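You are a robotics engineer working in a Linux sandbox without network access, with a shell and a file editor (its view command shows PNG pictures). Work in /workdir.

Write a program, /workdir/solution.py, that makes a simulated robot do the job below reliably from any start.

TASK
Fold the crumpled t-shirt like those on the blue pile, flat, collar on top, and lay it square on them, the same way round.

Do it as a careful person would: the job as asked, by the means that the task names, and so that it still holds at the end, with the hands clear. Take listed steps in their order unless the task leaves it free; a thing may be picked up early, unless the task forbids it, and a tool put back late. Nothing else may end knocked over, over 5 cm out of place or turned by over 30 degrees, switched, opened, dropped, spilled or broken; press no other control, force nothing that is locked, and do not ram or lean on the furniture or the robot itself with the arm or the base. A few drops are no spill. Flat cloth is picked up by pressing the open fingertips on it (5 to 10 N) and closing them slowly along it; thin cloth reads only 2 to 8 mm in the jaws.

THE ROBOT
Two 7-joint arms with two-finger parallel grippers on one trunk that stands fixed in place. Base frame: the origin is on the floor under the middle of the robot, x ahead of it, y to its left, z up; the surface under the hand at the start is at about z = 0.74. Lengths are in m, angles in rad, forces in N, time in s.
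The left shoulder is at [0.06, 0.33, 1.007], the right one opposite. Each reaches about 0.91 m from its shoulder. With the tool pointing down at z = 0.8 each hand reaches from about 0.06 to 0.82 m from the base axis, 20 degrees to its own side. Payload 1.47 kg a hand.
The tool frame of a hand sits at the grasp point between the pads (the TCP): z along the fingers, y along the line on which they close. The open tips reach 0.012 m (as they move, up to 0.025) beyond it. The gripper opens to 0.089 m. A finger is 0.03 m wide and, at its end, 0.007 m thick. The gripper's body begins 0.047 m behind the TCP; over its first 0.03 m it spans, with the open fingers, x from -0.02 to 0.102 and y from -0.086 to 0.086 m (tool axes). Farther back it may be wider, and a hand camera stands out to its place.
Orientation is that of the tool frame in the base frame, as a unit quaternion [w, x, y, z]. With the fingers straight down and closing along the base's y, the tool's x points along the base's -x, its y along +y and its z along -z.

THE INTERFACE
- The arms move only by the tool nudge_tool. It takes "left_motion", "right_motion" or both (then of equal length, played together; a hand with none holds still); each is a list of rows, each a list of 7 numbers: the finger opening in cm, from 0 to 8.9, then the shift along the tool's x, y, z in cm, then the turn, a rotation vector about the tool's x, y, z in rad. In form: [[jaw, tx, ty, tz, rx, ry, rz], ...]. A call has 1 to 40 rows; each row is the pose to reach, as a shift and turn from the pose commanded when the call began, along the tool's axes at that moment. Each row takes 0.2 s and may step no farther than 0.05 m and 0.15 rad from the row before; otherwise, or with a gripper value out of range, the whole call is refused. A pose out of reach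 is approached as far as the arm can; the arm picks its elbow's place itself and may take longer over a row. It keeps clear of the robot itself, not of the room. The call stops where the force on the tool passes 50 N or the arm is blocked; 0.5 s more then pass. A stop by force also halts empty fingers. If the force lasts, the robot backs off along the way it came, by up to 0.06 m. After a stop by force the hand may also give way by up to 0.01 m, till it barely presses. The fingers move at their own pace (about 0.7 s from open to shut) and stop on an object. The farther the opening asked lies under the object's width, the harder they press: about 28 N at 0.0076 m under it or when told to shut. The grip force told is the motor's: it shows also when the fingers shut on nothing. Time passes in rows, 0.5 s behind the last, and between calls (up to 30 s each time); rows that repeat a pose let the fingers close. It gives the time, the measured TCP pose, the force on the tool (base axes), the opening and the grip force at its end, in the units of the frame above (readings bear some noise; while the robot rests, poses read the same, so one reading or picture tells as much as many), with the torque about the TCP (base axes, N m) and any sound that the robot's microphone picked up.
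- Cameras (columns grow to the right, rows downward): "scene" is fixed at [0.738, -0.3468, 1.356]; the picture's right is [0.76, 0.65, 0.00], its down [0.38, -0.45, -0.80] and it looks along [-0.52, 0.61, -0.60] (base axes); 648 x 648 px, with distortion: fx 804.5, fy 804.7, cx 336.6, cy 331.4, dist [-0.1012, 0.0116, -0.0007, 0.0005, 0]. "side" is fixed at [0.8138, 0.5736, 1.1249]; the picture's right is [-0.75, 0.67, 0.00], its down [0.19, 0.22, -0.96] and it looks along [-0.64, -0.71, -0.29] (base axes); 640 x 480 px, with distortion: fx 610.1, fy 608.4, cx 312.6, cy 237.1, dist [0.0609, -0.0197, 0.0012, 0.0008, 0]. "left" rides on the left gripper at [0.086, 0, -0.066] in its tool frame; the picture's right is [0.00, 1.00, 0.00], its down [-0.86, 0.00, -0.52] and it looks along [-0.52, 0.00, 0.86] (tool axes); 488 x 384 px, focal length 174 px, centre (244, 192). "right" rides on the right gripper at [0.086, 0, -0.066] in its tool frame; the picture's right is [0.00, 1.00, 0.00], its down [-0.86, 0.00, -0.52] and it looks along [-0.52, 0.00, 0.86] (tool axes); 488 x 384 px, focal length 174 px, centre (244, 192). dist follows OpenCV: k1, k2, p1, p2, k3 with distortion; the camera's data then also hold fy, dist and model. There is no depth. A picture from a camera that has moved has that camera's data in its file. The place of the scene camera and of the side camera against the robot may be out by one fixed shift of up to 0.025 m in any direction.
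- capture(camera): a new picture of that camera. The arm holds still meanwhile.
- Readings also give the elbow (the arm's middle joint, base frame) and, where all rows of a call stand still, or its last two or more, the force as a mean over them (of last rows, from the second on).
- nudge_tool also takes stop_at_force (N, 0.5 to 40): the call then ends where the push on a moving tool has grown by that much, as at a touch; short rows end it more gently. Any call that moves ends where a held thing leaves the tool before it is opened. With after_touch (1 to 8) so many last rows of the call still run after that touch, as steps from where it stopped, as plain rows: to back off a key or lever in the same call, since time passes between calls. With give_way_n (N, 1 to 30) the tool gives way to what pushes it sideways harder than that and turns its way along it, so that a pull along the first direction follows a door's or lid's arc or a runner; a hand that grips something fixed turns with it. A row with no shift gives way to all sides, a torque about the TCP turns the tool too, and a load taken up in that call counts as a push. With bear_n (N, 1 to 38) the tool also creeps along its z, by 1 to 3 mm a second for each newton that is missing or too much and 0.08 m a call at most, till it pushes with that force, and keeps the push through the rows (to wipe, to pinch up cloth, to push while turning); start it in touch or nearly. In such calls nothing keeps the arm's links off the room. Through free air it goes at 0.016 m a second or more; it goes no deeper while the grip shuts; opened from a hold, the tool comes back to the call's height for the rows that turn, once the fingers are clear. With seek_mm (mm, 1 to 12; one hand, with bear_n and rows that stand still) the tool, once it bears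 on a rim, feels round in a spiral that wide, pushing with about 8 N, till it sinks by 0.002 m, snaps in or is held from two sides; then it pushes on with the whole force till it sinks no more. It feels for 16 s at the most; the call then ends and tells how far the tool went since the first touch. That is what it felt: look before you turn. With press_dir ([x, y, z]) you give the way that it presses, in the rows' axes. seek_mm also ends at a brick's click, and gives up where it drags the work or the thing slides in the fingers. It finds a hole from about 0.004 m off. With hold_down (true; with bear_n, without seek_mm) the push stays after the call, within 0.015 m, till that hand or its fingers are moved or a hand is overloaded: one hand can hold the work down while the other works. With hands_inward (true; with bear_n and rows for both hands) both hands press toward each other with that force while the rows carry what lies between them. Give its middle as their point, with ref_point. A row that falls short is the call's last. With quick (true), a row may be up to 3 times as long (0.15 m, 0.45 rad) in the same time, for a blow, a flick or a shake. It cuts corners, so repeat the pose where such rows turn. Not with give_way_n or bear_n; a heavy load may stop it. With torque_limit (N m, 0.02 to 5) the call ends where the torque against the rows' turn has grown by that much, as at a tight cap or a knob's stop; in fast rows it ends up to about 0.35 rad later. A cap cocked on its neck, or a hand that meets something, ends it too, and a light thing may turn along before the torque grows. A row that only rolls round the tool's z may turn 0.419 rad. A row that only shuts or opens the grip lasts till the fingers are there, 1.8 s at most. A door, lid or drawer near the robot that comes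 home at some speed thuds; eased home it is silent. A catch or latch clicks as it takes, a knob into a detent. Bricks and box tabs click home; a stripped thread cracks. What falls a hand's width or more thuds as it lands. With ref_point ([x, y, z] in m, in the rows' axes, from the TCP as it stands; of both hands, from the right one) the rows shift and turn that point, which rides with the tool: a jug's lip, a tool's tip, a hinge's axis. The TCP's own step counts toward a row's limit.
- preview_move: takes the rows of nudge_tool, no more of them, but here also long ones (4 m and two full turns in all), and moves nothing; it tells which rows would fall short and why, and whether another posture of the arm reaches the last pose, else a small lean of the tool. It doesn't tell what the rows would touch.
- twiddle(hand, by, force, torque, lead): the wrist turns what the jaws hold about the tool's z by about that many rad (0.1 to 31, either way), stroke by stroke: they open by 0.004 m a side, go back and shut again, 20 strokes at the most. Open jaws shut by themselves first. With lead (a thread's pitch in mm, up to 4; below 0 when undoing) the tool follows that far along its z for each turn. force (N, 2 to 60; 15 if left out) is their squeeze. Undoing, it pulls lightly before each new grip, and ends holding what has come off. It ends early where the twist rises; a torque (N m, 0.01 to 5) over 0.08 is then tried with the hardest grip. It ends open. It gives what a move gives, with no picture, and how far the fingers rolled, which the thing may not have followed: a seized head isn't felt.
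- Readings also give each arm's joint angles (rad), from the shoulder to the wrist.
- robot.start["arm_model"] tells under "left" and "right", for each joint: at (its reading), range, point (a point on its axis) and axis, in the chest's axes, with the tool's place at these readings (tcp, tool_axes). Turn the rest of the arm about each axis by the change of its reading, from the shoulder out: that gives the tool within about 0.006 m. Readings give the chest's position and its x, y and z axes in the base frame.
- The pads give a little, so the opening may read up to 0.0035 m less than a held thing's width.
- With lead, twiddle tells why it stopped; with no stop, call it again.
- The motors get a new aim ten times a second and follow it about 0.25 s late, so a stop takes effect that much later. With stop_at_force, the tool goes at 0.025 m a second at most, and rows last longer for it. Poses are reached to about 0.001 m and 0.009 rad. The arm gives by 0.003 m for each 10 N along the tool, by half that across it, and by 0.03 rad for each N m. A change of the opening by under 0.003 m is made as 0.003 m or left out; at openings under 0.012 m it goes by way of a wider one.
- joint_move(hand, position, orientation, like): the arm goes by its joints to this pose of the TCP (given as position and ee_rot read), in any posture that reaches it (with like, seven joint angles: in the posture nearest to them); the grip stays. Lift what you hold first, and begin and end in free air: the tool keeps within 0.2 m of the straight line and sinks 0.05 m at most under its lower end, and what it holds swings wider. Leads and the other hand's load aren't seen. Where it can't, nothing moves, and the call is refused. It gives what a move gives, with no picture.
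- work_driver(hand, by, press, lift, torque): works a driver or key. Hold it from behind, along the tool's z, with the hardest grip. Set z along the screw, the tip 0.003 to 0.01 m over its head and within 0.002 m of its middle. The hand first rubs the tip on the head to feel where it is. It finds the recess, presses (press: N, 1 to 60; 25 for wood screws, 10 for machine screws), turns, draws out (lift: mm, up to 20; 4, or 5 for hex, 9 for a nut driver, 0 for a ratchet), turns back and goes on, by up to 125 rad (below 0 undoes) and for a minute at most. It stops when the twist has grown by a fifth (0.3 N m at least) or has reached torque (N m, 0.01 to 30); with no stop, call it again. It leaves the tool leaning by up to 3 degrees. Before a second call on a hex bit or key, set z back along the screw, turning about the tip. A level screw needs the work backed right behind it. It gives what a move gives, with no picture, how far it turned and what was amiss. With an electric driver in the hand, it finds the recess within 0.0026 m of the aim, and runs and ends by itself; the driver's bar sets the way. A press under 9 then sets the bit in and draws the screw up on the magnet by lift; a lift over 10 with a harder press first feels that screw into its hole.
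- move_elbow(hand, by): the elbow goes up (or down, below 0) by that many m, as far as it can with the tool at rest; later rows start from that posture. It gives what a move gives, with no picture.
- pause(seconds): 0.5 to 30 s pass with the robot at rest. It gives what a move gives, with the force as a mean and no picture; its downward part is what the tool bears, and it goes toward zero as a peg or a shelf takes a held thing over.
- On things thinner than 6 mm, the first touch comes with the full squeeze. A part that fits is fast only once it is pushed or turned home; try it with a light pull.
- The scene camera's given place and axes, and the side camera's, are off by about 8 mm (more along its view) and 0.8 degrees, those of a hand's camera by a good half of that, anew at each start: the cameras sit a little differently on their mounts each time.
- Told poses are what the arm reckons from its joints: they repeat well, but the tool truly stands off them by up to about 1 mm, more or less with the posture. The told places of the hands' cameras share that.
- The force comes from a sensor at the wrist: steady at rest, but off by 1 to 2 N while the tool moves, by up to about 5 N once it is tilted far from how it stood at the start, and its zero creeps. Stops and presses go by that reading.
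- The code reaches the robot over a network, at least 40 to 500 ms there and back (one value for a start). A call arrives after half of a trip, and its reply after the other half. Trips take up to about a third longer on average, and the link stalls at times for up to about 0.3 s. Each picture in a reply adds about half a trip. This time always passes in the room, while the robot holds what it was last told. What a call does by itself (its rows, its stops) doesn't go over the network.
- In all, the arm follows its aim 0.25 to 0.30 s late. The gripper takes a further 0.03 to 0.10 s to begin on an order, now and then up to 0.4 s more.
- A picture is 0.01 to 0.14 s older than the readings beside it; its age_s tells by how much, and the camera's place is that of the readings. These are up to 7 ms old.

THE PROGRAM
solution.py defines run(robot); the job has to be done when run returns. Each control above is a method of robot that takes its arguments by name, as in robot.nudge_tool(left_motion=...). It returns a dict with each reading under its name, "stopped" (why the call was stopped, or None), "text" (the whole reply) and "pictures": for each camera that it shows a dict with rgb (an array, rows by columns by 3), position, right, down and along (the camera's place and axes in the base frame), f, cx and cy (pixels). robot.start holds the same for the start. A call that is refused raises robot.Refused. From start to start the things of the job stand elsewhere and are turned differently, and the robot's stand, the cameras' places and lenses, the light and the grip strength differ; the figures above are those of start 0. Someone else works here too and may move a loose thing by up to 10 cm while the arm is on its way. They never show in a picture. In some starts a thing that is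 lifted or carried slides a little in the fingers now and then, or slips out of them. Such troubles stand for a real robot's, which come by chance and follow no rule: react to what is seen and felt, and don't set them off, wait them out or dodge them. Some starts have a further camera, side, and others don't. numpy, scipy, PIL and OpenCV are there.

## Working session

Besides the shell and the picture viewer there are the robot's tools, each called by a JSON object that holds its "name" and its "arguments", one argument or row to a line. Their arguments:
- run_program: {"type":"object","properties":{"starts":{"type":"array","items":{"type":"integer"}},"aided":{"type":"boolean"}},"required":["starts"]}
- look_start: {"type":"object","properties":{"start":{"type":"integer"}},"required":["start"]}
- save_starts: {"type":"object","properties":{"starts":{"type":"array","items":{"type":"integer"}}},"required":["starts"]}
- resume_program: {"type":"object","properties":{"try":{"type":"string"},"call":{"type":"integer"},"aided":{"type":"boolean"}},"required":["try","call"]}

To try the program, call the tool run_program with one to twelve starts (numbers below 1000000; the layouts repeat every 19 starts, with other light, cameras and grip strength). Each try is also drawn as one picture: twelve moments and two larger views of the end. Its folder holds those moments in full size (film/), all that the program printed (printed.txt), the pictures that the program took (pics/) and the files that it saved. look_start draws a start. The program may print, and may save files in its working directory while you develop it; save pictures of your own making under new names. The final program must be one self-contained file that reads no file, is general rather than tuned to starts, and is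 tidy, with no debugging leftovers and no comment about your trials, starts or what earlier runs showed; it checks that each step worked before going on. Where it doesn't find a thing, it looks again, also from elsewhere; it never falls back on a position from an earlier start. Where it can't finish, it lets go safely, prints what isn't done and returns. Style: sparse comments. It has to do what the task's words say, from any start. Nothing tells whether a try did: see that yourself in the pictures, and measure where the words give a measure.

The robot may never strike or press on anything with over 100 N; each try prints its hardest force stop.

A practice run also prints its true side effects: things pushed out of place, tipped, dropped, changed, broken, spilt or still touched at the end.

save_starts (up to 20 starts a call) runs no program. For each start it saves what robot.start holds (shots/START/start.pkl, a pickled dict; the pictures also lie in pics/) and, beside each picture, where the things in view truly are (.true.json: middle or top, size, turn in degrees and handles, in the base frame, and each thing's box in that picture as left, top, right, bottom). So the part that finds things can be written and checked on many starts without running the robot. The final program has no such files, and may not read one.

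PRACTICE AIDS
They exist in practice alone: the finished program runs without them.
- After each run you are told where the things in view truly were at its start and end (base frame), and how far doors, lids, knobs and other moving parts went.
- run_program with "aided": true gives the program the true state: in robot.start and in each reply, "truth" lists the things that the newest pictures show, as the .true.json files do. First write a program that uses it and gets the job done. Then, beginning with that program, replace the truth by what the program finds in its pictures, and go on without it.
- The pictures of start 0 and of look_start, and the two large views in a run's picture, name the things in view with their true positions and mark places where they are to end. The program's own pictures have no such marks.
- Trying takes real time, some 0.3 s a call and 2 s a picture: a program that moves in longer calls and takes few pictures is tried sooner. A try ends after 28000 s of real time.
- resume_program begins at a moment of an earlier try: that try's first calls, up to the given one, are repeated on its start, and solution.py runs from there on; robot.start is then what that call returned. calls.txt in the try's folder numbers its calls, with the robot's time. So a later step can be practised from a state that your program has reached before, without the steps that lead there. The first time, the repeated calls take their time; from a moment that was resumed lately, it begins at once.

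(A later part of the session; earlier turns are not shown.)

```bash
cd /workdir; cat build.sh; wc -l src/p/*; cat src/p/1_base.py
```

```text
cd /workdir/src/p; cat [1-6]_*.py ${1:+dev.py $1.py} > /workdir/solution.py; cd /tmp; python3 -c "import sys; sys.path.insert(0,'/workdir'); import solution"
  230 src/p/1_base.py
  162 src/p/2_vision.py
   81 src/p/3_shirt.py
   52 src/p/4_carry.py
  414 src/p/5_job.py
   46 src/p/dev.py
   30 src/p/e5.py
   39 src/p/e6.py
 1054 total
"""Folds the crumpled t-shirt and lays it on the pile of folded ones.

The shirt is hung up by two corners and drawn out flat, folded in half over a
line held taut between the hands, and lowered onto the pile in an S that turns
both sides under. The pile is slid to where both hands reach it, and back again.
"""
import cv2
import numpy as np
from scipy.optimize import least_squares
from scipy.spatial import cKDTree
from scipy.spatial.transform import Rotation, Slerp

LEFT, RIGHT = HANDS = ("left", "right")
SIDE = {LEFT: 1.0, RIGHT: -1.0}
OTHER = {LEFT: RIGHT, RIGHT: LEFT}
QUARTER = np.pi / 2
TABLE = 0.74
OPEN = 8.9
CAMERA = np.array([0.086, 0.0, -0.066])


class Trouble(Exception):
    pass


class Missed(Trouble):
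    """A pinch caught nothing; the shirt lies as it did."""


def vec(*values):
    return np.array(values, float)


def at(xy, z):
    return vec(xy[0], xy[1], z)


def unit(angle):
    return vec(np.cos(angle), np.sin(angle))


def heading(v):
    return float(np.arctan2(v[1], v[0]))


def norm(v):
    return float(np.linalg.norm(v))


def wrap(angle, half=np.pi):
    return (angle + half) % (2 * half) - half


def turn(rotvec):
    return Rotation.from_rotvec(rotvec).as_matrix()


def rotvec(matrix):
    return Rotation.from_matrix(matrix).as_rotvec()


def tool(yaw=0.0, tilt=0.0):
    """Fingers down, the camera towards yaw; tilt swings the fingers that way too."""
    return turn([0, 0, yaw]) @ turn([0, -tilt, 0]) @ np.diag([1.0, -1.0, -1.0])


class Frame:
    """A place and a heading on the table."""

    def __init__(self, origin, angle):
        self.origin, self.angle = np.array(origin[:2], float), float(angle)
        self.axes = np.array([unit(angle), unit(angle + QUARTER)])

    def __call__(self, *point):
        return self.world(vec(*point))

    def world(self, points):
        return self.origin + points @ self.axes

    def local(self, points):
        return (points - self.origin) @ self.axes.T


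class Arm:
    HAND, WRIST_OFFSET = 0.247, 0.076
    NEAREST, FARTHEST = 0.205, 0.61

    def __init__(self, start, hand):
        model, chest = start["arm_model"][hand], np.array(start["chest position"])
        self.at, self.limits = np.array(model["at"]), np.array(model["range"])
        self.points, self.axes = np.array(model["point"]) + chest, np.array(model["axis"])
        self.axes /= np.linalg.norm(self.axes, axis=1)[:, None]
        self.tcp, self.tool = np.array(model["tcp"]) + chest, np.array(model["tool_axes"]).T
        self.shoulder = self.points[0]

    def forward(self, joints):
        turns = turn(self.axes * (joints - self.at)[:, None])
        R, shift = np.eye(3), np.zeros(3)
        points, axes = np.empty((7, 3)), np.empty((7, 3))
        for i in range(7):
            points[i], axes[i] = R @ self.points[i] + shift, R @ self.axes[i]
            R = R @ turns[i]
            shift = points[i] - R @ self.points[i]
        return R @ self.tcp + shift, R @ self.tool, points, axes

    def posture(self, p, R):
        """Joint angles for a pose, with the elbow up and the wrist bent its usual way."""
        lowest = np.maximum(self.limits[:, 0] + 0.08, (-9, -9, -9, -9, -9, 0.3, -9))
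        joints = vec(self.axes[0, 2] * self.bearing(p - self.HAND * R[:, 2]), 0, 0, 1.6, 0, 1, 0)
        for _ in range(40):
            p1, R1, points, axes = self.forward(joints)
            miss = np.r_[p - p1, 0.3 * rotvec(R @ R1.T)]
            J = np.vstack([np.cross(axes, p1 - points).T, 0.3 * axes.T])
            inverse = J.T @ np.linalg.inv(J @ J.T + (1e-4 + 0.02 * norm(miss)) * np.eye(6))
            step = inverse @ miss - 0.3 * joints[2] * (np.eye(7) - inverse @ J)[:, 2]
            joints = np.clip(joints + step * min(1, 0.5 / (np.abs(step).max() + 1e-9)), lowest, self.limits[:, 1] - 0.08)
        return joints

    def bearing(self, p):
        return heading(p[:2] - self.shoulder[:2])

    def strain(self, p, R):
        """How far the wrist would be outside the range that the arm can give it."""
        wrist = p - self.HAND * R[:, 2] - self.shoulder
        along = wrist @ R[:, 2]
        span = np.hypot(np.sqrt(max(wrist @ wrist - along ** 2, 0)) - self.WRIST_OFFSET, along)
        return max(span - self.FARTHEST, self.NEAREST - span, 0.0)

    def leanings(self, p, R):
        axis = at(unit(self.bearing(p) - QUARTER), 0)
        way = 1 if norm(p - self.HAND * R[:, 2] - self.shoulder) > 0.45 else -1
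        return [turn(axis * way * lean) @ R for lean in np.arange(0, 1.9, 0.04)]

    def eased(self, p, R):
        """R, leant by as little as it takes to reach p."""
        return min(self.leanings(p, R), key=lambda Q: round(self.strain(p, Q), 3))


class Hands:
    def __init__(self, robot):
        self.robot, self.state = robot, robot.start
        self.arms = {hand: Arm(robot.start, hand) for hand in HANDS}
        self.jaws = {hand: min(OPEN, 100 * self.opening(hand)) for hand in HANDS}
        self.mounts = {hand: np.zeros(6) for hand in HANDS}

    def position(self, hand):
        return np.array(self.state[hand + "_position"], float)

    def rotation(self, hand):
        return Rotation.from_quat(np.roll(self.state[hand + "_ee_rot"], -1)).as_matrix()

    def opening(self, hand):
        return self.state[hand + "_opening"]

    def holds(self, hand):
        return self.jaws[hand] == 0 and self.opening(hand) > 0.0012

    def rows(self, hand, poses):
        p0, R0 = self.position(hand), self.rotation(hand)
        return [[float(jaw), *(100 * R0.T @ (p - p0)).tolist(), *rotvec(R0.T @ R).tolist()]
                for p, R, jaw in poses]

    def play(self, paths, **options):
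        for first in range(0, len(next(iter(paths.values()))), 40):
            part = {hand: poses[first:first + 40] for hand, poses in paths.items()}
            motions = {hand + "_motion": self.rows(hand, poses) for hand, poses in part.items()}
            self.state = self.robot.nudge_tool(**motions, **options)
            self.jaws.update({hand: poses[-1][2] for hand, poses in part.items()})
            why = self.state["stopped"]
            if why and ("stop_at_force" not in options or "left the tool" in why):
                raise Trouble(why)

    def follow(self, ways, step=0.045, jaw=None, **options):
        """Takes each hand through its list of poses, in step with the other."""
        if step > 0.05:
            options["quick"] = True
        points = {h: np.array([self.position(h)] + [p for p, _ in way]) for h, way in ways.items()}
        turns = {h: Rotation.from_matrix([self.rotation(h)] + [R for _, R in way])
                 for h, way in ways.items()}
        costs = [np.maximum(np.linalg.norm(np.diff(points[h], axis=0), axis=1) / step,
                            (turns[h][:-1].inv() * turns[h][1:]).magnitude() / max(3 * step, 0.1))
                 for h in ways]
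        knots = np.r_[0, np.cumsum(np.max(costs, axis=0) + 1e-3)]
        times = np.linspace(0, knots[-1], int(np.ceil(knots[-1])) + 1)[1:]
        paths = {}
        for h in ways:
            places = np.array([np.interp(times, knots, column) for column in points[h].T]).T
            width = self.jaws[h] if jaw is None else jaw
            paths[h] = [(p, R, width) for p, R in zip(places, Slerp(knots, turns[h])(times).as_matrix())]
        self.play(paths, **options)

    def go(self, goals, step=0.11, **options):
        self.follow({hand: [pose] for hand, pose in goals.items()}, step, **options)

    def pose(self, hand, p, R):
        return p, self.arms[hand].eased(p, R)

    def travel(self, hand, p, R):
        """Goes through free air by the joints, so that the arm arrives in its usual posture."""
        if norm(p - self.position(hand)) + norm(R - self.rotation(hand)) < 0.03:
            return
        like = self.arms[hand].posture(p, R)
        quaternion = np.roll(Rotation.from_matrix(R).as_quat(), 1)
        try:
            self.state = self.robot.joint_move(hand=hand, position=p.tolist(),
                                               orientation=quaternion.tolist(), like=like.tolist())
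        except self.robot.Refused:
            self.go({hand: (p, R)})
        if self.state["stopped"]:
            raise Trouble(self.state["stopped"])

    def grip(self, hands, *widths, **options):
        self.play({h: [(self.position(h), self.rotation(h), w) for w in widths] for h in hands}, **options)

    def wait(self, seconds):
        self.state = self.robot.pause(seconds=seconds)

    def view(self, hand, pose=None):
        if pose:
            self.travel(hand, *pose)
        return View(self.robot.capture(camera=hand)["pictures"][hand], self.mounts[hand])

    def aim(self, hand, target, distance, R):
        """A pose that has the target in the middle of the picture's part above the fingers."""
        arm = self.arms[hand]
        poses = [(target - Q @ (distance * vec(-0.17, 0, 0.985) + CAMERA), Q)
                 for Q in arm.leanings(at(target, target[2] + distance), R)]
        return min(poses, key=lambda pose: round(arm.strain(*pose), 3))
```

```bash
cd /workdir; cat src/p/5_job.py
```

```text
PILE_TOP = 0.779
DIAGONAL = 0.685
SQUARE = vec((1, 1), (-1, 1), (-1, -1), (1, -1))


class Job:
    CLOSING = (1, 0.65, 0.33, 0)
    SHIFT = 0.0
    STACK = (4.0, 6)
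    WAIST = 0.015

    def __init__(self, robot):
        self.hands = Hands(robot)
        self.pile = self.home = None
        self.shirt_y = 0.0
        self.untouched = True

    # Looking

    def survey(self):
        hands = self.hands
        self.rest(LEFT)
        for y in (0.0, -0.3, -0.55):
            view = hands.view(RIGHT, hands.pose(RIGHT, vec(0.28, y, 1.32), tool(0, 0.4)))
            box = self.lone_pile(view)
            if box and box.frame.origin[1] > y - 0.45:
                break
        if not box:
            raise Trouble("no pile of folded shirts found")
        self.pile = box.frame
        self.measure_table(view)
        self.calibrate(view, box.outline)
        self.measure_table(view)
        box = self.lone_pile(self.view_pile()) or box
        self.pile = self.home = Frame(box.frame.origin, box.frame.angle + np.pi * (box.notch(-1) > box.notch(1) + 0.004))
        self.shape, self.size = self.pile.local(box.outline), vec(box.length, box.width) + 0.007

    def lone_pile(self, view):
        boxes = [Oblong(outline, 0.0) for outline in outlines(view.cloth(PILE_TOP - 0.01), 0.07)]
        boxes = [box for box in boxes if box.fill > 0.88 and view.emblem(box.outline, PILE_TOP)[1] > 0.001]
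        return max(boxes, key=lambda box: box.fill, default=None)

    def measure_table(self, view):
        wood = outlines(cv2.morphologyEx(view.wood(), cv2.MORPH_OPEN, disc(5)))
        if not wood:
            raise Trouble("no table found")
        table = resampled(cv2.convexHull(wood[0].astype(np.float32))[:, 0])[0]
        offset = table - self.pile.origin
        self.near = np.median(table[(offset[:, 0] < 0) & (np.abs(offset[:, 1] - 0.2) < 0.3), 0])
        self.right_end = table[np.abs(offset[:, 0]) < 0.1, 1].min()

    def calibrate(self, view, outline):
        hands = self.hands
        mark = at(view.emblem(outline, PILE_TOP)[0], PILE_TOP)
        window = mark[:2] + 0.09 * SQUARE
        sightings = [(view, view.pixel(mark))]
        for distance, yaw, tilt, aside in ((0.5, 0, 0.17, 0.2), (0.3, 0, 0.9, 0), (0.22, 0, 0.17, 0),
                                           (0.32, 1.0, 0.17, 0.1), (0.32, -1.0, 0.17, -0.1)):
            target = mark + at(aside * unit(yaw + QUARTER), 0)
            view = hands.view(RIGHT, hands.aim(RIGHT, target, distance, tool(yaw, tilt)))
            spot, size = view.emblem(window, PILE_TOP)
            if size > 0.001:
                sightings.append((view, view.pixel(at(spot, PILE_TOP))))
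        mount, mark = calibrate(sightings, mark)
        if max(norm(view.pixel(mark) - pixel) for view, pixel in sightings) < 2:
            hands.mounts[RIGHT] = mount

    def view_pile(self):
        return self.hands.view(RIGHT, self.hands.aim(RIGHT, at(self.pile.origin, PILE_TOP), 0.46, tool(-QUARTER, 0.17)))

    def find_pile(self):
        for _ in range(3):
            view, expected = self.view_pile(), self.pile
            found = outlines(view.cloth(PILE_TOP - 0.01), 0.05)
            if found:
                outline = max(found, key=lambda o: depth_in(o, [expected.origin])[0])
                fit = Fit(outline, self.shape, expected.angle + np.arange(-0.6, 0.61, 0.05))
                if fit.agrees() > 0.45:
                    self.pile = fit.frame
                    if norm(fit.frame.origin - expected.origin) < 0.035:
                        return
        raise Trouble("the pile is not to be seen clearly")

    def rest(self, hand):
        if hand == LEFT:
            self.hands.travel(LEFT, vec(0.27, 0.7, 1.2), tool(0.5))
        else:
            self.hands.travel(RIGHT, vec(0.45, max(-0.4, self.right_end + 0.25), 1.2), tool())

    def beside_pile(self, view, z=TABLE + 0.004):
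        """The outline of the cloth that lies on the table apart from the pile."""
        corners = self.pile.world((self.size / 2 + 0.012) * SQUARE)
        shadow = view.eye[:2] + (corners - view.eye[:2]) * (view.eye[2] - z) / (view.eye[2] - PILE_TOP)
        hull = cv2.convexHull(np.vstack([corners, shadow]).astype(np.float32))[:, 0]
        cloth = view.cloth(z) & (1 - filled(hull)) & (GRID[..., 0] > self.near - 0.05)
        found = outlines(cv2.morphologyEx(cloth, cv2.MORPH_OPEN, disc(2)), 0.008)
        return found[0] if found else None

    def find_shirt(self):
        hands = self.hands
        self.rest(LEFT)
        for y in (self.shirt_y, 0.1, -0.4):
            place = vec(self.near + 0.07, np.clip(y, max(-0.4, self.right_end + 0.45), 0.1), 1.32)
            view = hands.view(RIGHT, hands.pose(RIGHT, place, tool(0, 0.4)))
            outline = self.beside_pile(view)
            if outline is not None:
                self.shirt_y = middle(outline)[1]
                break
        return view, outline

    def look_closely(self, spot, distance):
        self.rest(LEFT)
        view = self.hands.view(RIGHT, self.hands.aim(RIGHT, at(spot, TABLE), distance, tool(0, 0.17)))
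        outline = self.beside_pile(view)
        if outline is None:
            raise Trouble("the shirt has gone")
        return view, outline

    # Taking hold and letting go

    def pinch_pose(self, hand, spot, yaw, z):
        """A pose just over the cloth with both fingertips at one height, as near to yaw as can be."""
        arm, options = self.hands.arms[hand], []
        for swing in np.arange(0, 1.5, 0.15):
            for tilt in np.arange(-0.7, 0.71, 0.05):
                R = tool(yaw + np.clip(wrap(arm.bearing(spot) - yaw, QUARTER), -swing, swing), tilt)
                p = at(spot, z + 0.011 + 0.015 * abs(np.sin(tilt))) - FINGERTIP * R[:, 2]
                options.append((100 * arm.strain(p, R) + swing + abs(tilt), p, R))
        return min(options, key=lambda option: option[0])[1:]

    def pinch(self, spots, gap=4.0, press=6, z=TABLE):
        hands = self.hands
        poses = {hand: self.pinch_pose(hand, spot, yaw, z) for hand, (spot, yaw) in spots.items()}
        for hand in sorted(spots, reverse=True):
            hands.travel(hand, *hands.pose(hand, poses[hand][0] + (0, 0, 0.17), poses[hand][1]))
        hands.follow({hand: [(p + (0, 0, 0.05), R)] for hand, (p, R) in poses.items()}, 0.04, jaw=gap)
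        hands.go(poses, 0.025)
        hands.grip(spots, *(gap * share for share in self.CLOSING), bear_n=press)
        if not all(map(hands.holds, spots)):
            self.release(spots)
            raise Missed("a pinch caught no cloth")

    def take(self, left, right, then, **options):
        """Pinches both ends of a line that is to be turned to the angle then."""
        angle, spots, flips = QUARTER + wrap(heading(left - right) - QUARTER), {}, {}
        for hand, spot in zip(HANDS, (left, right)):
            bearing = self.hands.arms[hand].bearing(spot)
            flips[hand] = min((0, -np.pi), key=lambda f: abs(angle + f - bearing) + abs(then + f + 0.3 * SIDE[hand]))
            spots[hand] = spot, angle + flips[hand]
        self.pinch(spots, **options)
        return Carry(self.hands, flips)

    def release(self, which=HANDS, gap=3.0):
        hands = self.hands
        hands.grip(which, gap)
        ways = {}
        for hand in which:
            p, R = hands.position(hand) - 0.04 * hands.rotation(hand)[:, 2], hands.rotation(hand)
            ways[hand] = [(p, R), hands.pose(hand, p + (0, 0, 0.12), R)]
        hands.follow(ways, 0.05)

    def slide_pile(self, y):
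        """Pushes the pile along the table with the open fingers of the right hand."""
        hands, frame = self.hands, self.pile
        if abs(y - frame.origin[1]) < 0.012:
            return
        way = np.sign(y - frame.origin[1])
        behind = way * (self.size[1] / 2 + 0.013)
        first, last = frame.origin[1] - behind, y - behind
        R = tool(QUARTER, -0.25) if way < 0 or first < self.right_end + 0.2 else tool(-QUARTER)

        def pose(y, z):
            p, Q = hands.pose(RIGHT, vec(frame.origin[0] + 0.005, y, TABLE + z + 0.02), R)
            return p - (0, 0, 0.02) - FINGERTIP * Q[:, 2], Q

        hands.travel(RIGHT, *pose(first - 0.035 * way, 0.2))
        hands.follow({RIGHT: [pose(first - 0.035 * way, 0.06)]}, 0.04, jaw=OPEN)
        hands.follow({RIGHT: [pose(first - 0.035 * way, 0.007), pose(first, 0.007)]}, 0.025)
        hands.follow({RIGHT: [pose(y, 0.007) for y in np.linspace(first, last, 9)[1:]]}, 0.025)
        hands.follow({RIGHT: [pose(last - 0.03 * way, 0.01), pose(last - 0.04 * way, 0.18)]})
        self.pile = Frame((frame.origin[0], y), frame.angle)

    # Untangling

    def reaches(self, hand, spot, most=0.82):
        return spot[0] > self.near + 0.005 and norm(spot - self.hands.arms[hand].shoulder[:2]) < most

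    def open_cuff(self, view, outline):
        """The hand that is to take a cuff so that the shirt is then drawn out face down, and that cuff."""
        shirt = Shirt(outline)
        if shirt.shows_collar():
            face = 1 if view.emblem(outline, TABLE)[1] > 0.001 else -1
            for hand in (RIGHT, LEFT):
                side = -face * SIDE[hand]
                spot = shirt.frame.world(CUFF * (1, side))
                if shirt.agrees((0.1, 0.3), (0.3 * side, 0.4 * side), 0.015) > 0.75 and self.reaches(hand, spot):
                    return hand, spot
        return None

    def loose_end(self, outline):
        """A hand, and the place and yaw at which it is to take the end of a heap away from the pile."""
        outline = self.look_closely(middle(outline), 0.55)[1]
        m = cv2.moments(outline.astype(np.float32))
        away = heading(middle(outline) - self.pile.origin)
        frame = Frame(middle(outline), away + wrap(np.arctan2(2 * m["mu11"], m["mu20"] - m["mu02"]) / 2 - away, QUARTER))
        local = frame.local(outline)
        ends = frame.world(local[np.argsort(3 * np.abs(local[:, 1] - 0.02) - local[:, 0])] - (0.022, 0))
        for spot in (*ends[depth_in(outline, ends) > 0.005], frame.origin):
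            for hand in (RIGHT, LEFT):
                if self.reaches(hand, spot, 0.79):
                    return hand, spot, wrap(frame.angle - QUARTER, QUARTER)
        raise Trouble("the shirt is out of reach")

    def spying(self, hand, target, swing):
        """A level look at target from the hand's own side, with the camera beside the fingers."""
        R = tool(-SIDE[hand] * (QUARTER + swing), QUARTER) @ turn([0, 0, -SIDE[hand] * QUARTER])
        return target - R @ (0.3 * vec(-0.17, 0, 0.985) + CAMERA), R

    def hang(self, hand):
        hands = self.hands
        top = vec(max(self.near + 0.17, 0.46), 0.08 * SIDE[hand], 1.68)
        if hand == LEFT:
            top[1] = max(top[1], self.right_end + 0.64)
        R = tool(-0.4 * SIDE[hand])
        p = hands.position(hand)
        hands.follow({hand: [hands.pose(hand, at(p, max(p[2], 0.9)), hands.rotation(hand)),
                             hands.pose(hand, at((p + top) / 2, max(p[2], 1.15)), R)]})
        hands.follow({hand: [hands.pose(hand, at(top, z), R) for z in (1.35, 1.5, 1.68)]}, 0.07)
        if not hands.holds(hand):
            raise Trouble("the shirt slipped from the hand")
        hands.travel(OTHER[hand], *self.spying(OTHER[hand], at(top, 0.94), -0.25))
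        hands.wait(1.5)

    def lowest_point(self, hand):
        """Where the shirt in the other hand hangs lowest, from two views of this hand's camera."""
        hands = self.hands
        top = hands.position(OTHER[hand])
        tip, sightings = at(top, 0.94), []
        for _ in range(3):
            rays = []
            for swing in (-0.25, 0.35):
                pose = self.spying(hand, at(tip, max(tip[2], 0.94)), swing)
                if norm(pose[0] - hands.position(hand)) > 0.01:
                    hands.go({hand: pose}, 0.08, jaw=OPEN)
                view = hands.view(hand)
                rays.append((view.eye, view.lowest(top)))
            (a, u), (b, v) = rays
            s, t = np.linalg.lstsq(np.c_[u, -v], b - a, rcond=None)[0]
            found = (a + s * u + b + t * v) / 2
            if norm(found[:2] - top[:2]) < 0.2:
                doubt = norm(a + s * u - b - t * v) + 0.15 * abs(found[2] - a[2])
                tip = found
                sightings.append((doubt, *tip))
                if doubt < 0.018:
                    break
        if not sightings:
            raise Trouble("the hanging shirt's lowest corner is not to be made out")
        return vec(*min(sightings)[1:])

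    def catch(self, hand):
        hands = self.hands
        R = tool(-1.4 * SIDE[hand], 1.45)
        for _ in range(3):
            tip = self.lowest_point(hand)
            p = at(tip, max(tip[2] + 0.025, 0.88))
            hands.go({hand: (p - 0.12 * R[:, 2], R)}, 0.11, jaw=OPEN)
            hands.go({hand: (p + 0.005 * R[:, 2], R)}, 0.03)
            hands.grip([hand], 0)
            if hands.holds(hand):
                return norm(hands.position(LEFT) - hands.position(RIGHT))
            hands.go({hand: (p - 0.15 * R[:, 2], R)}, 0.05, jaw=OPEN)
        raise Trouble("the hanging shirt's lowest corner wasn't caught")

    def untangle(self, hand, spot, yaw, by_cuff, z=TABLE):
        """Hangs the shirt between two opposite corners and draws it out on the table."""
        hands = self.hands
        self.rest(OTHER[hand])
        self.pinch({hand: (spot, yaw)}, z=z)
        self.untouched = False
        self.shirt_y = max(0.0, self.pile.origin[1] + (0.48 if hand == LEFT and by_cuff else 0.54))
        for last in (False, True):
            self.hang(hand)
            span = self.catch(OTHER[hand])
            carry = Carry(hands, {LEFT: -np.pi, RIGHT: 0})
            done = last or (by_cuff and span > DIAGONAL)
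            carry.half = span / 2 - 0.05 if done else span / 3
            carry.centre, carry.angle = vec(self.near + 0.15, self.shirt_y, TABLE + 0.54), QUARTER
            carry.move([(carry.centre, QUARTER, 0.0)])
            if done:
                break
            self.release([hand], OPEN)
            self.rest(hand)
            hand = OTHER[hand]
        carry.half = span / 2 + 0.003
        origin = vec(min(self.near + 0.5, 0.79), self.shirt_y, TABLE)
        carry.lay(origin, [(-0.48, 0.48, 0), (-0.46, 0.44, 0), (-0.33, 0.36, 0), (-0.21, 0.25, 0),
                           (-0.11, 0.14, 0), (-0.04, 0.06, 0), (0, 0.025, 0)])
        self.release(gap=5.0)

    # Folding

    def shoulders(self, view, outline):
        """The wearer's right and left shoulder, if they lie open and the hands can take them uncrossed."""
        shirt = Shirt(outline)
        face = 1 if view.emblem(outline, TABLE)[1] > 0.001 else -1
        left, right = (shirt.shoulder(-face * SIDE[hand]) for hand in HANDS)
        if (shirt.shows_collar() and left is not None and right is not None and left[1] > right[1] + 0.03
                and self.reaches(LEFT, left) and self.reaches(RIGHT, right)):
            return left, right
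        return None

    def spread(self, left, right):
        """Hangs the shirt by its shoulders and lays it down on its back."""
        carry = self.take(left, right, QUARTER)
        self.shirt_y = max(0.0, self.pile.origin[1] + 0.47)
        end = vec(min(self.near + 0.56, 0.80 - 0.3 * self.shirt_y), self.shirt_y, TABLE)
        run = end[0] - self.near - 0.04
        carry.move([(at(carry.centre, TABLE + 0.28), carry.angle, 0.0), (end + (0.08 - run, 0, 0.65), QUARTER, 0.0)])
        carry.tighten(0.015)
        carry.lay(end, [(-run, 0.62, 0), (0.01 - run, run + 0.02, 0), (-0.25, 0.27, 0), (-0.1, 0.11, 0), (0, 0.02, -0.3)])
        self.release()
        return end[:2] + (SHOULDER[0] - EMBLEM[0], 0)

    def waist(self, spot):
        """Where to pinch both sides of the shirt that lies on its back, for the fold across it."""
        view, outline = self.look_closely(spot - (0.08, 0), 0.52)
        frame = view.lettering(outline, TABLE + 0.004, np.pi)
        down, across = frame.local(resampled(outline, 0.004)[0]).T
        row = self.size[0] - EMBLEM[0] - self.WAIST
        sides = [side * across[(np.abs(down - row) < 0.02) & (side * across > 0.1)] for side in (-1, 1)]
        if min(map(len, sides)) < 5 or sum(map(np.median, sides)) < 2 * HALF_WIDTH - 0.07:
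            raise Trouble("the shirt doesn't lie flat")
        return [frame(row, side * (np.median(edge) - 0.026)) for side, edge in zip((-1, 1), sides)]

    def halve(self, spot):
        """Lifts the shirt by its waist and lays it down with the lower half underneath."""
        carry = self.take(*self.waist(spot), QUARTER)
        self.shirt_y = self.bench_y() + 0.44
        fold = vec(self.near + 0.05, self.shirt_y, TABLE)
        carry.move([(carry.centre + (0.08, 0, 0.2), carry.angle, 0.0),
                    (vec(fold[0] + 0.36, carry.centre[1], TABLE + 0.42), QUARTER, 0.0),
                    (fold + (0.41, 0, 0.40), QUARTER, 0.0)])
        carry.tighten(0.025)
        carry.lay(fold, [(0.41, 0.375, 0), (0.27, 0.265, 0), (0.13, 0.14, 0), (0.04, 0.05, 0.2), (0, 0.02, 0.3)])
        self.release()
        return fold[:2] + (self.size[0] - EMBLEM[0], 0)

    def bench_y(self):
        """Where both hands reach over the pile, and over the shirt beside it."""
        return min(-0.10 - 0.65 * (self.near - 0.18), self.home.origin[1] + 0.56)

    def halved_frame(self, spot):
        """The frame of the shirt folded in half, and how far down its fold lies."""
        view, outline = self.look_closely(spot - (0, 0.06), 0.5)
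        frame = view.lettering(outline, TABLE + 0.008, np.pi)
        down, across = frame.local(resampled(outline, 0.004)[0]).T
        fold = (down > 0.1) & (np.abs(across) < 0.17)
        if np.count_nonzero(fold) < 40:
            raise Trouble("the fold is not to be seen")
        slope, below = np.polyfit(across[fold], down[fold], 1)
        self.skew = slope
        frame = Frame(frame.origin, frame.angle - np.arctan(slope))
        return Frame(frame.world(-EMBLEM), frame.angle), EMBLEM[0] + below

    def stack(self, spot):
        """Lifts the halved shirt by the line of one side fold and lowers it onto the pile in an S."""
        self.rest(LEFT)
        self.slide_pile(self.bench_y())
        self.find_pile()
        frame, length = self.halved_frame(spot)
        width, pile = self.size[1], self.pile
        low, high = length - 0.022, max(0.06, 2 * length - LENGTH + 0.022)
        angle = pile.angle + np.pi
        carry = self.take(frame(low, width / 2), frame(high, width / 2), angle, z=TABLE + 0.002, gap=self.STACK[0], press=self.STACK[1])
        edge = at(pile(length / 2 + 0.003 - (low + high) / 2, width / 2), PILE_TOP)
        apart = vec(-0.35, 0.35)
        carry.move([(carry.centre + (0, 0.06, 0.25), carry.angle, 0.0),
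                    (at(carry.centre, PILE_TOP + 0.53), angle, apart),
                    (edge + at(-0.2 * pile.axes[1], 0.53), angle, apart)])
        carry.tighten(0.012)
        self.hands.wait(1.0)
        s = self.SHIFT
        carry.lay(edge, [(-0.19 + s, 0.50, apart), (-0.055 + s, 0.38, apart), (0.03 + s, 0.29, apart), (0, 0.255, apart),
                         (-0.15, 0.13, apart), (0.045 - width, 0.05, (-0.1, 0.35)), (-width, 0.02, (0, 0.35))])
        self.release()

    def make_room(self):
        park = max(-0.25, self.right_end + 0.27)
        if self.pile.origin[1] > park + 0.03:
            self.slide_pile(park)

    def put_down(self):
        """Lowers whatever a hand still holds onto the table beside the pile, and lets go."""
        hands = self.hands
        holders = [hand for hand in HANDS if hands.holds(hand)]
        self.shirt_y = max(0.0, self.pile.origin[1] + 0.45)
        if len(holders) == 2:
            lower = min(holders, key=lambda hand: hands.position(hand)[2])
            slack = hands.position(OTHER[lower]) - hands.position(lower)
            hands.go({lower: (hands.position(lower) + 0.03 * slack / norm(slack), hands.rotation(lower))}, 0.03)
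            holders.remove(lower)
        free = [hand for hand in HANDS if hand not in holders]
        hands.jaws.update({hand: 0 for hand in holders})
        self.release(free, 5.0)
        for hand in free:
            self.rest(hand)
        for hand in holders:
            p, R = hands.position(hand), tool(hands.arms[hand].bearing(vec(0.5, self.shirt_y)))
            place = vec(self.near + 0.22, self.shirt_y)
            hands.go({hand: hands.pose(hand, at(p, max(p[2], 1.3)), hands.rotation(hand))}, 0.045)
            hands.travel(hand, *hands.pose(hand, at(place, 1.45), R))
            hands.follow({hand: [hands.pose(hand, at(place, 1.0), R), hands.pose(hand, at(place + (0.1, 0), 0.86), R)]})
            self.release([hand], 5.0)
            self.rest(hand)
```

```bash
cd /workdir; cat src/p/2_vision.py src/p/3_shirt.py src/p/4_carry.py
```

```text
CELL = 0.002
CORNER = vec(0.0, -1.3)
GRID = np.stack(np.meshgrid(np.arange(0, 1.2, CELL), np.arange(0, 2.6, CELL), indexing="ij"), -1) + CORNER
FREE_ROWS = 212


def disc(radius):
    return cv2.getStructuringElement(cv2.MORPH_ELLIPSE, (2 * radius + 1,) * 2)


def outlines(mask, least=0.004):
    """The outer outlines in a plan, anticlockwise, the largest first."""
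    found = cv2.findContours(mask.astype(np.uint8), cv2.RETR_EXTERNAL, cv2.CHAIN_APPROX_NONE)[0]
    found = [c[:, 0, ::-1] * CELL + CORNER for c in found]
    return sorted((c if area(c) > 0 else c[::-1] for c in found if abs(area(c)) > least),
                  key=area, reverse=True)


def area(outline):
    return cv2.contourArea(outline.astype(np.float32), True)


def middle(outline):
    m = cv2.moments(outline.astype(np.float32))
    return vec(m["m10"], m["m01"]) / m["m00"]


def filled(outline):
    cells = np.round((outline - CORNER)[:, ::-1] / CELL).astype(np.int32)
    return cv2.fillPoly(np.zeros(GRID.shape[:2], np.uint8), [cells], 1)


def depth_in(outline, points):
    polygon = outline.astype(np.float32)
    return np.array([cv2.pointPolygonTest(polygon, (float(x), float(y)), True) for x, y in points])


def resampled(outline, step=0.006):
    """Evenly spaced points of an anticlockwise outline, and the outward normals there."""
    closed = np.vstack([outline, outline[:1]])
    length = np.r_[0, np.cumsum(np.linalg.norm(np.diff(closed, axis=0), axis=1))]
    marks = np.arange(0, length[-1], step)
    points = np.array([np.interp(marks, length, column) for column in closed.T]).T
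    chords = np.roll(points, -2, 0) - np.roll(points, 2, 0)
    chords /= np.linalg.norm(chords, axis=1)[:, None] + 1e-9
    return points, chords[:, ::-1] * (1, -1)


class View:
    def __init__(self, picture, mount):
        self.picture = picture
        self.place(mount)
        self.rgb = cv2.GaussianBlur(picture["rgb"].astype(np.float32), (0, 0), 0.6) + 4
        self.blueness = np.log(self.rgb[..., 2] / self.rgb[..., 0])

    def place(self, mount):
        axes = np.array([self.picture[name] for name in ("right", "down", "along")]).T
        self.eye = np.array(self.picture["position"]) + axes @ mount[:3]
        self.axes = axes @ turn(mount[3:])
        self.centre, self.focal = vec(self.picture["cx"], self.picture["cy"]), self.picture["f"]

    def pixel(self, points):
        seen = (points - self.eye) @ self.axes
        return self.centre + self.focal * seen[..., :2] / np.maximum(seen[..., 2:], 1e-3)

    def plan(self, image, z):
        """The image as a map of the plane at height z; zero where it isn't seen."""
        pixels = self.pixel(np.dstack([GRID, np.full(GRID.shape[:2], z)])).astype(np.float32)
        return cv2.remap(image[:FREE_ROWS], np.clip(pixels, -9, 999), None, cv2.INTER_LINEAR)

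    def cloth(self, z):
        blueness = self.plan(self.blueness, z)
        sure = cv2.morphologyEx((blueness > 0.3).astype(np.uint8), cv2.MORPH_OPEN, disc(1))
        return cv2.dilate(sure, disc(3)) & (blueness > 0.02)

    def wood(self):
        return (self.plan(self.blueness, TABLE) < -0.25).astype(np.uint8)

    def lowest(self, top):
        """The ray to the lowest point of the cloth that hangs from top."""
        blue, grey = self.blueness[:FREE_ROWS] > 0.3, self.rgb[:FREE_ROWS].mean(2)
        if not blue.any():
            raise Trouble("no cloth hangs from the hand")
        cloth = (blue | (grey < 1.2 * np.median(grey[blue]))).astype(np.uint8)
        cloth = cv2.morphologyEx(cloth, cv2.MORPH_OPEN, disc(2)) & cv2.dilate(blue.astype(np.uint8), disc(12))
        rows, columns = np.indices(cloth.shape)
        rays = np.dstack([(columns - self.centre[0]) / self.focal, (rows - self.centre[1]) / self.focal,
                          np.ones(cloth.shape)]) @ self.axes.T
        offset = top[:2] - self.eye[:2]
        spots = self.eye + rays * (offset @ offset / np.maximum(rays[..., :2] @ offset, 1e-3))[..., None]
        cloth &= np.linalg.norm(spots[..., :2] - top[:2], axis=-1) < 0.2
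        labels = cv2.connectedComponents(cloth)[1]
        counts = np.bincount(labels[(labels > 0) & (spots[..., 2] > self.eye[2] + 0.05)], minlength=1)
        if counts.max() < 100:
            raise Trouble("no cloth hangs from the hand")
        spots = spots[labels == counts.argmax()]
        ray = spots[spots[:, 2] < spots[:, 2].min() + 0.012].mean(0) - (0, 0, 0.008) - self.eye
        return ray / norm(ray)

    def emblem(self, outline, z):
        """The middle and the area of the yellow print within an outline."""
        inside = cv2.erode(filled(outline), disc(8))
        weight = np.clip(0.1 - self.plan(self.blueness, z), 0, 0.7) * inside
        size = np.count_nonzero(weight > 0.4) * CELL ** 2
        return np.tensordot(weight, GRID, 2) / (weight.sum() + 1e-9), size

    def lettering(self, outline, z, angle):
        """A frame on the yellow print, its x down the shirt as the lines of the print tell."""
        centre, size = self.emblem(outline, z)
        if size < 0.002:
            raise Trouble("the shirt's front doesn't show")
        red, inside = self.plan(self.rgb[..., 0], z), cv2.erode(filled(outline), disc(8)) > 0
        inside &= np.linalg.norm(GRID - centre, axis=-1) < 0.11
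        weights = np.clip(red[inside] / np.median(red[inside]) - 1.5, 0, 2)

        def sharpness(angle):
            profile = np.histogram((GRID[inside] - centre) @ unit(angle), 440, (-0.11, 0.11), weights=weights)[0]
            return np.sum(cv2.GaussianBlur(profile, (0, 0), 4) ** 2)

        return Frame(centre, max(angle + np.arange(-0.35, 0.35, 0.005), key=sharpness))


class Oblong:
    """The oblong that fits an outline; its frame's x points to the end nearest to angle."""

    def __init__(self, outline, angle):
        points, normals = resampled(outline, 0.004)
        box = cv2.minAreaRect((1000 * outline).astype(np.float32))
        angle += wrap(np.radians(box[2]) - angle, QUARTER / 2)
        for _ in range(3):
            frame = Frame(middle(outline), angle)
            local, facing = frame.local(points), normals @ frame.axes.T
            sides = [local[(way * facing[:, 1] > 0.9) & (way * local[:, 1] > 0)] for way in (-1, 1)]
            sides = [side for side in sides if len(side) > 10]
            angle += np.mean([np.arctan(np.polyfit(*side.T, 1)[0]) for side in sides] or [0])
        low, high = local.min(0), local.max(0)
        if len(sides) == 2:
            low[1], high[1] = (np.median(side[:, 1]) for side in sides)
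        self.frame = Frame(frame.world((low + high) / 2), frame.angle)
        self.outline, (self.length, self.width) = outline, high - low
        self.fill = area(outline) / (self.length * self.width)

    def notch(self, end):
        """How deep the outline dips in the middle of one end, as it does at a collar."""
        x, y = (self.frame.local(self.outline) * (end, 1)).T
        centre = x[(np.abs(y) < 0.02) & (x > 0)]
        return x[np.abs(y) < 0.1].max() - centre.max() if len(centre) else 0.0


def calibrate(sightings, guess):
    """How a hand's camera sits on its mount, from its views of one mark."""
    def misses(values):
        for view, _ in sightings:
            view.place(values[:6])
        errors = [(view.pixel(values[6:]) - pixel) / 0.4 for view, pixel in sightings]
        return np.r_[np.ravel(errors), values[:3] / 0.004, values[3:6] / 0.006]

    values = least_squares(misses, np.r_[np.zeros(6), guess], loss="soft_l1", x_scale=0.005).x
    misses(values)
    return values[:6], values[6:]


# Half a shirt from the front: down from the collar's top, and across towards the wearer's left.
HALF_SHIRT = np.array([(0.678, 0.0), (0.678, 0.235), (0.28, 0.24), (0.293, 0.286), (0.18, 0.364), (0.148, 0.345),
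                       (0.10, 0.275), (0.062, 0.207), (0.002, 0.076), (0.019, 0.04), (0.022, 0.0)])
SHOULDER, CUFF, EMBLEM = vec(0.078, 0.19), vec(0.182, 0.338), vec(0.197, 0.0)
LENGTH, HALF_WIDTH = HALF_SHIRT[1]
SHIRT = np.vstack([HALF_SHIRT, HALF_SHIRT[-2:0:-1] * (1, -1)])


class Fit:
    """A pattern, laid where its edge agrees best with an outline."""

    def __init__(self, outline, pattern, angles):
        self.outline = outline
        self.points, self.normals = resampled(outline)
        self.edge, self.facing = resampled(pattern)
        self.weights = self.weigh()
        self.tree = cKDTree(np.hstack([self.points, 0.02 * self.normals]))
        self.frame = max((self.refined(frame) for frame in self.guesses(angles)), key=self.score)
        self.misses = self.matches(self.frame)[0]

    def weigh(self):
        return np.ones(len(self.edge))

    def guesses(self, angles):
        votes = []
        for angle in angles:
            axes = Frame((0, 0), angle).axes
            mine, theirs = np.nonzero(self.facing @ axes @ self.normals.T > 0.975)
            cells = np.round((self.points[theirs] - self.edge[mine] @ axes + 2) / 0.012).astype(int)
            tally = np.zeros((400, 400), np.float32)
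            np.add.at(tally, tuple(cells.T), self.weights[mine])
            tally = cv2.blur(tally, (2, 2))
            best = np.unravel_index(tally.argmax(), tally.shape)
            votes.append((tally[best], angle, (vec(*best) - 0.5) * 0.012 - 2))
        return [Frame(origin, angle) for _, angle, origin in sorted(votes, key=lambda v: -v[0])[:20]]

    def matches(self, frame):
        return self.tree.query(np.hstack([frame.world(self.edge), 0.02 * self.facing @ frame.axes]))

    def refined(self, frame):
        for reach in (0.02, 0.015, 0.012, 0.01, 0.008, 0.008, 0.008, 0.008):
            misses, nearest = self.matches(frame)
            weights = np.sqrt(self.weights) * np.exp(-0.5 * (misses / reach) ** 2)
            arms, normals = self.edge @ frame.axes, self.normals[nearest]
            rows = np.c_[normals, arms[:, 0] * normals[:, 1] - arms[:, 1] * normals[:, 0]] * weights[:, None]
            gaps = np.sum((self.points[nearest] - frame.origin - arms) * normals, 1) * weights
            step = np.linalg.solve(rows.T @ rows + 0.01 * np.eye(3), rows.T @ gaps)
            frame = Frame(frame.origin + step[:2], frame.angle + step[2])
        return frame

    def score(self, frame):
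        return self.weights @ np.exp(-0.5 * (self.matches(frame)[0] / 0.008) ** 2)

    def agrees(self, down=(-1, 1), across=(-1, 1), within=0.012):
        """The share of the pattern's edge in this window along which the outline runs."""
        window = np.all((self.edge >= (down[0], min(across))) & (self.edge <= (down[1], max(across))), 1)
        return float(np.mean(self.misses[window] < within))


class Shirt(Fit):
    """The shirt in an outline; the frame is between the collar's points, with its x towards the hem."""

    def __init__(self, outline):
        super().__init__(outline, SHIRT, np.arange(0, 2 * np.pi, 0.05))

    def weigh(self):
        return np.where(self.edge[:, 0] < 0.08, 2.0, 1.0)

    def score(self, frame):
        return super().score(frame) - 0.5 * np.count_nonzero(depth_in(SHIRT, frame.local(self.points)) < -0.025)

    def shows_collar(self):
        return self.agrees((-0.01, 0.05), (-0.16, 0.16)) > 0.7 and self.score(self.frame) > 120

    def shoulder(self, side):
        """Where to pinch a shoulder, or None if it doesn't lie open."""
        local = self.frame.local(self.points) * (1, side)
        edge = local[(np.abs(local[:, 1] - SHOULDER[1]) < 0.015) & (np.abs(local[:, 0] - 0.055) < 0.03), 0]
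        return self.frame(np.median(edge) + 0.024, side * SHOULDER[1]) if len(edge) > 2 else None


FINGERTIP = 0.02


class Carry:
    """Both hands with a line of cloth between them.

    The angle is that of the line, from the right hand to the left. Ahead is a
    quarter turn clockwise from it, and a positive tip points the fingers that way.
    """

    def __init__(self, hands, flips):
        self.hands, self.flips, self.tips = hands, flips, np.zeros(2)
        left, right = self.grips()
        self.centre, self.angle, self.half = (left + right) / 2, heading(left - right), norm(left - right) / 2

    def grips(self):
        return [self.hands.position(h) + FINGERTIP * self.hands.rotation(h)[:, 2] for h in HANDS]

    def poses(self, centre, angle, tips):
        line, poses = at(unit(angle), 0), {}
        for hand, tip in zip(HANDS, tips):
            p = centre + SIDE[hand] * self.half * line
            R = self.hands.arms[hand].eased(p + (0, 0, 0.01), turn(-tip * line) @ tool(angle + self.flips[hand]))
            poses[hand] = p - FINGERTIP * R[:, 2], R
        return poses

    def move(self, stations, **options):
        ways = {hand: [] for hand in HANDS}
        for centre, angle, tips in stations:
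            shift, swing, lean = centre - self.centre, wrap(angle - self.angle), tips - self.tips
            count = int(max(1, abs(swing) // 0.2, norm(shift) // 0.1))
            for u in np.arange(1, count + 1) / count:
                poses = self.poses(self.centre + u * shift, self.angle + u * swing, self.tips + u * lean)
                for hand in HANDS:
                    ways[hand].append(poses[hand])
            self.centre, self.angle, self.tips = centre, self.angle + swing, self.tips + lean
        self.hands.follow(ways, **options)
        if not all(map(self.hands.holds, HANDS)):
            raise Trouble("the shirt slipped from a hand")

    def tighten(self, most):
        self.half += most
        self.move([(self.centre, self.angle, self.tips)], step=0.01, stop_at_force=1.5)
        left, right = self.grips()
        self.half = norm(left - right) / 2 - 0.002

    def lay(self, origin, path, **options):
        """The path's stations are: distance ahead of the origin, height over it, tip."""
        ahead = unit(self.angle - QUARTER)
        self.move([(origin + at(d * ahead, z), self.angle, np.array(tip)) for d, z, tip in path], **options)
```

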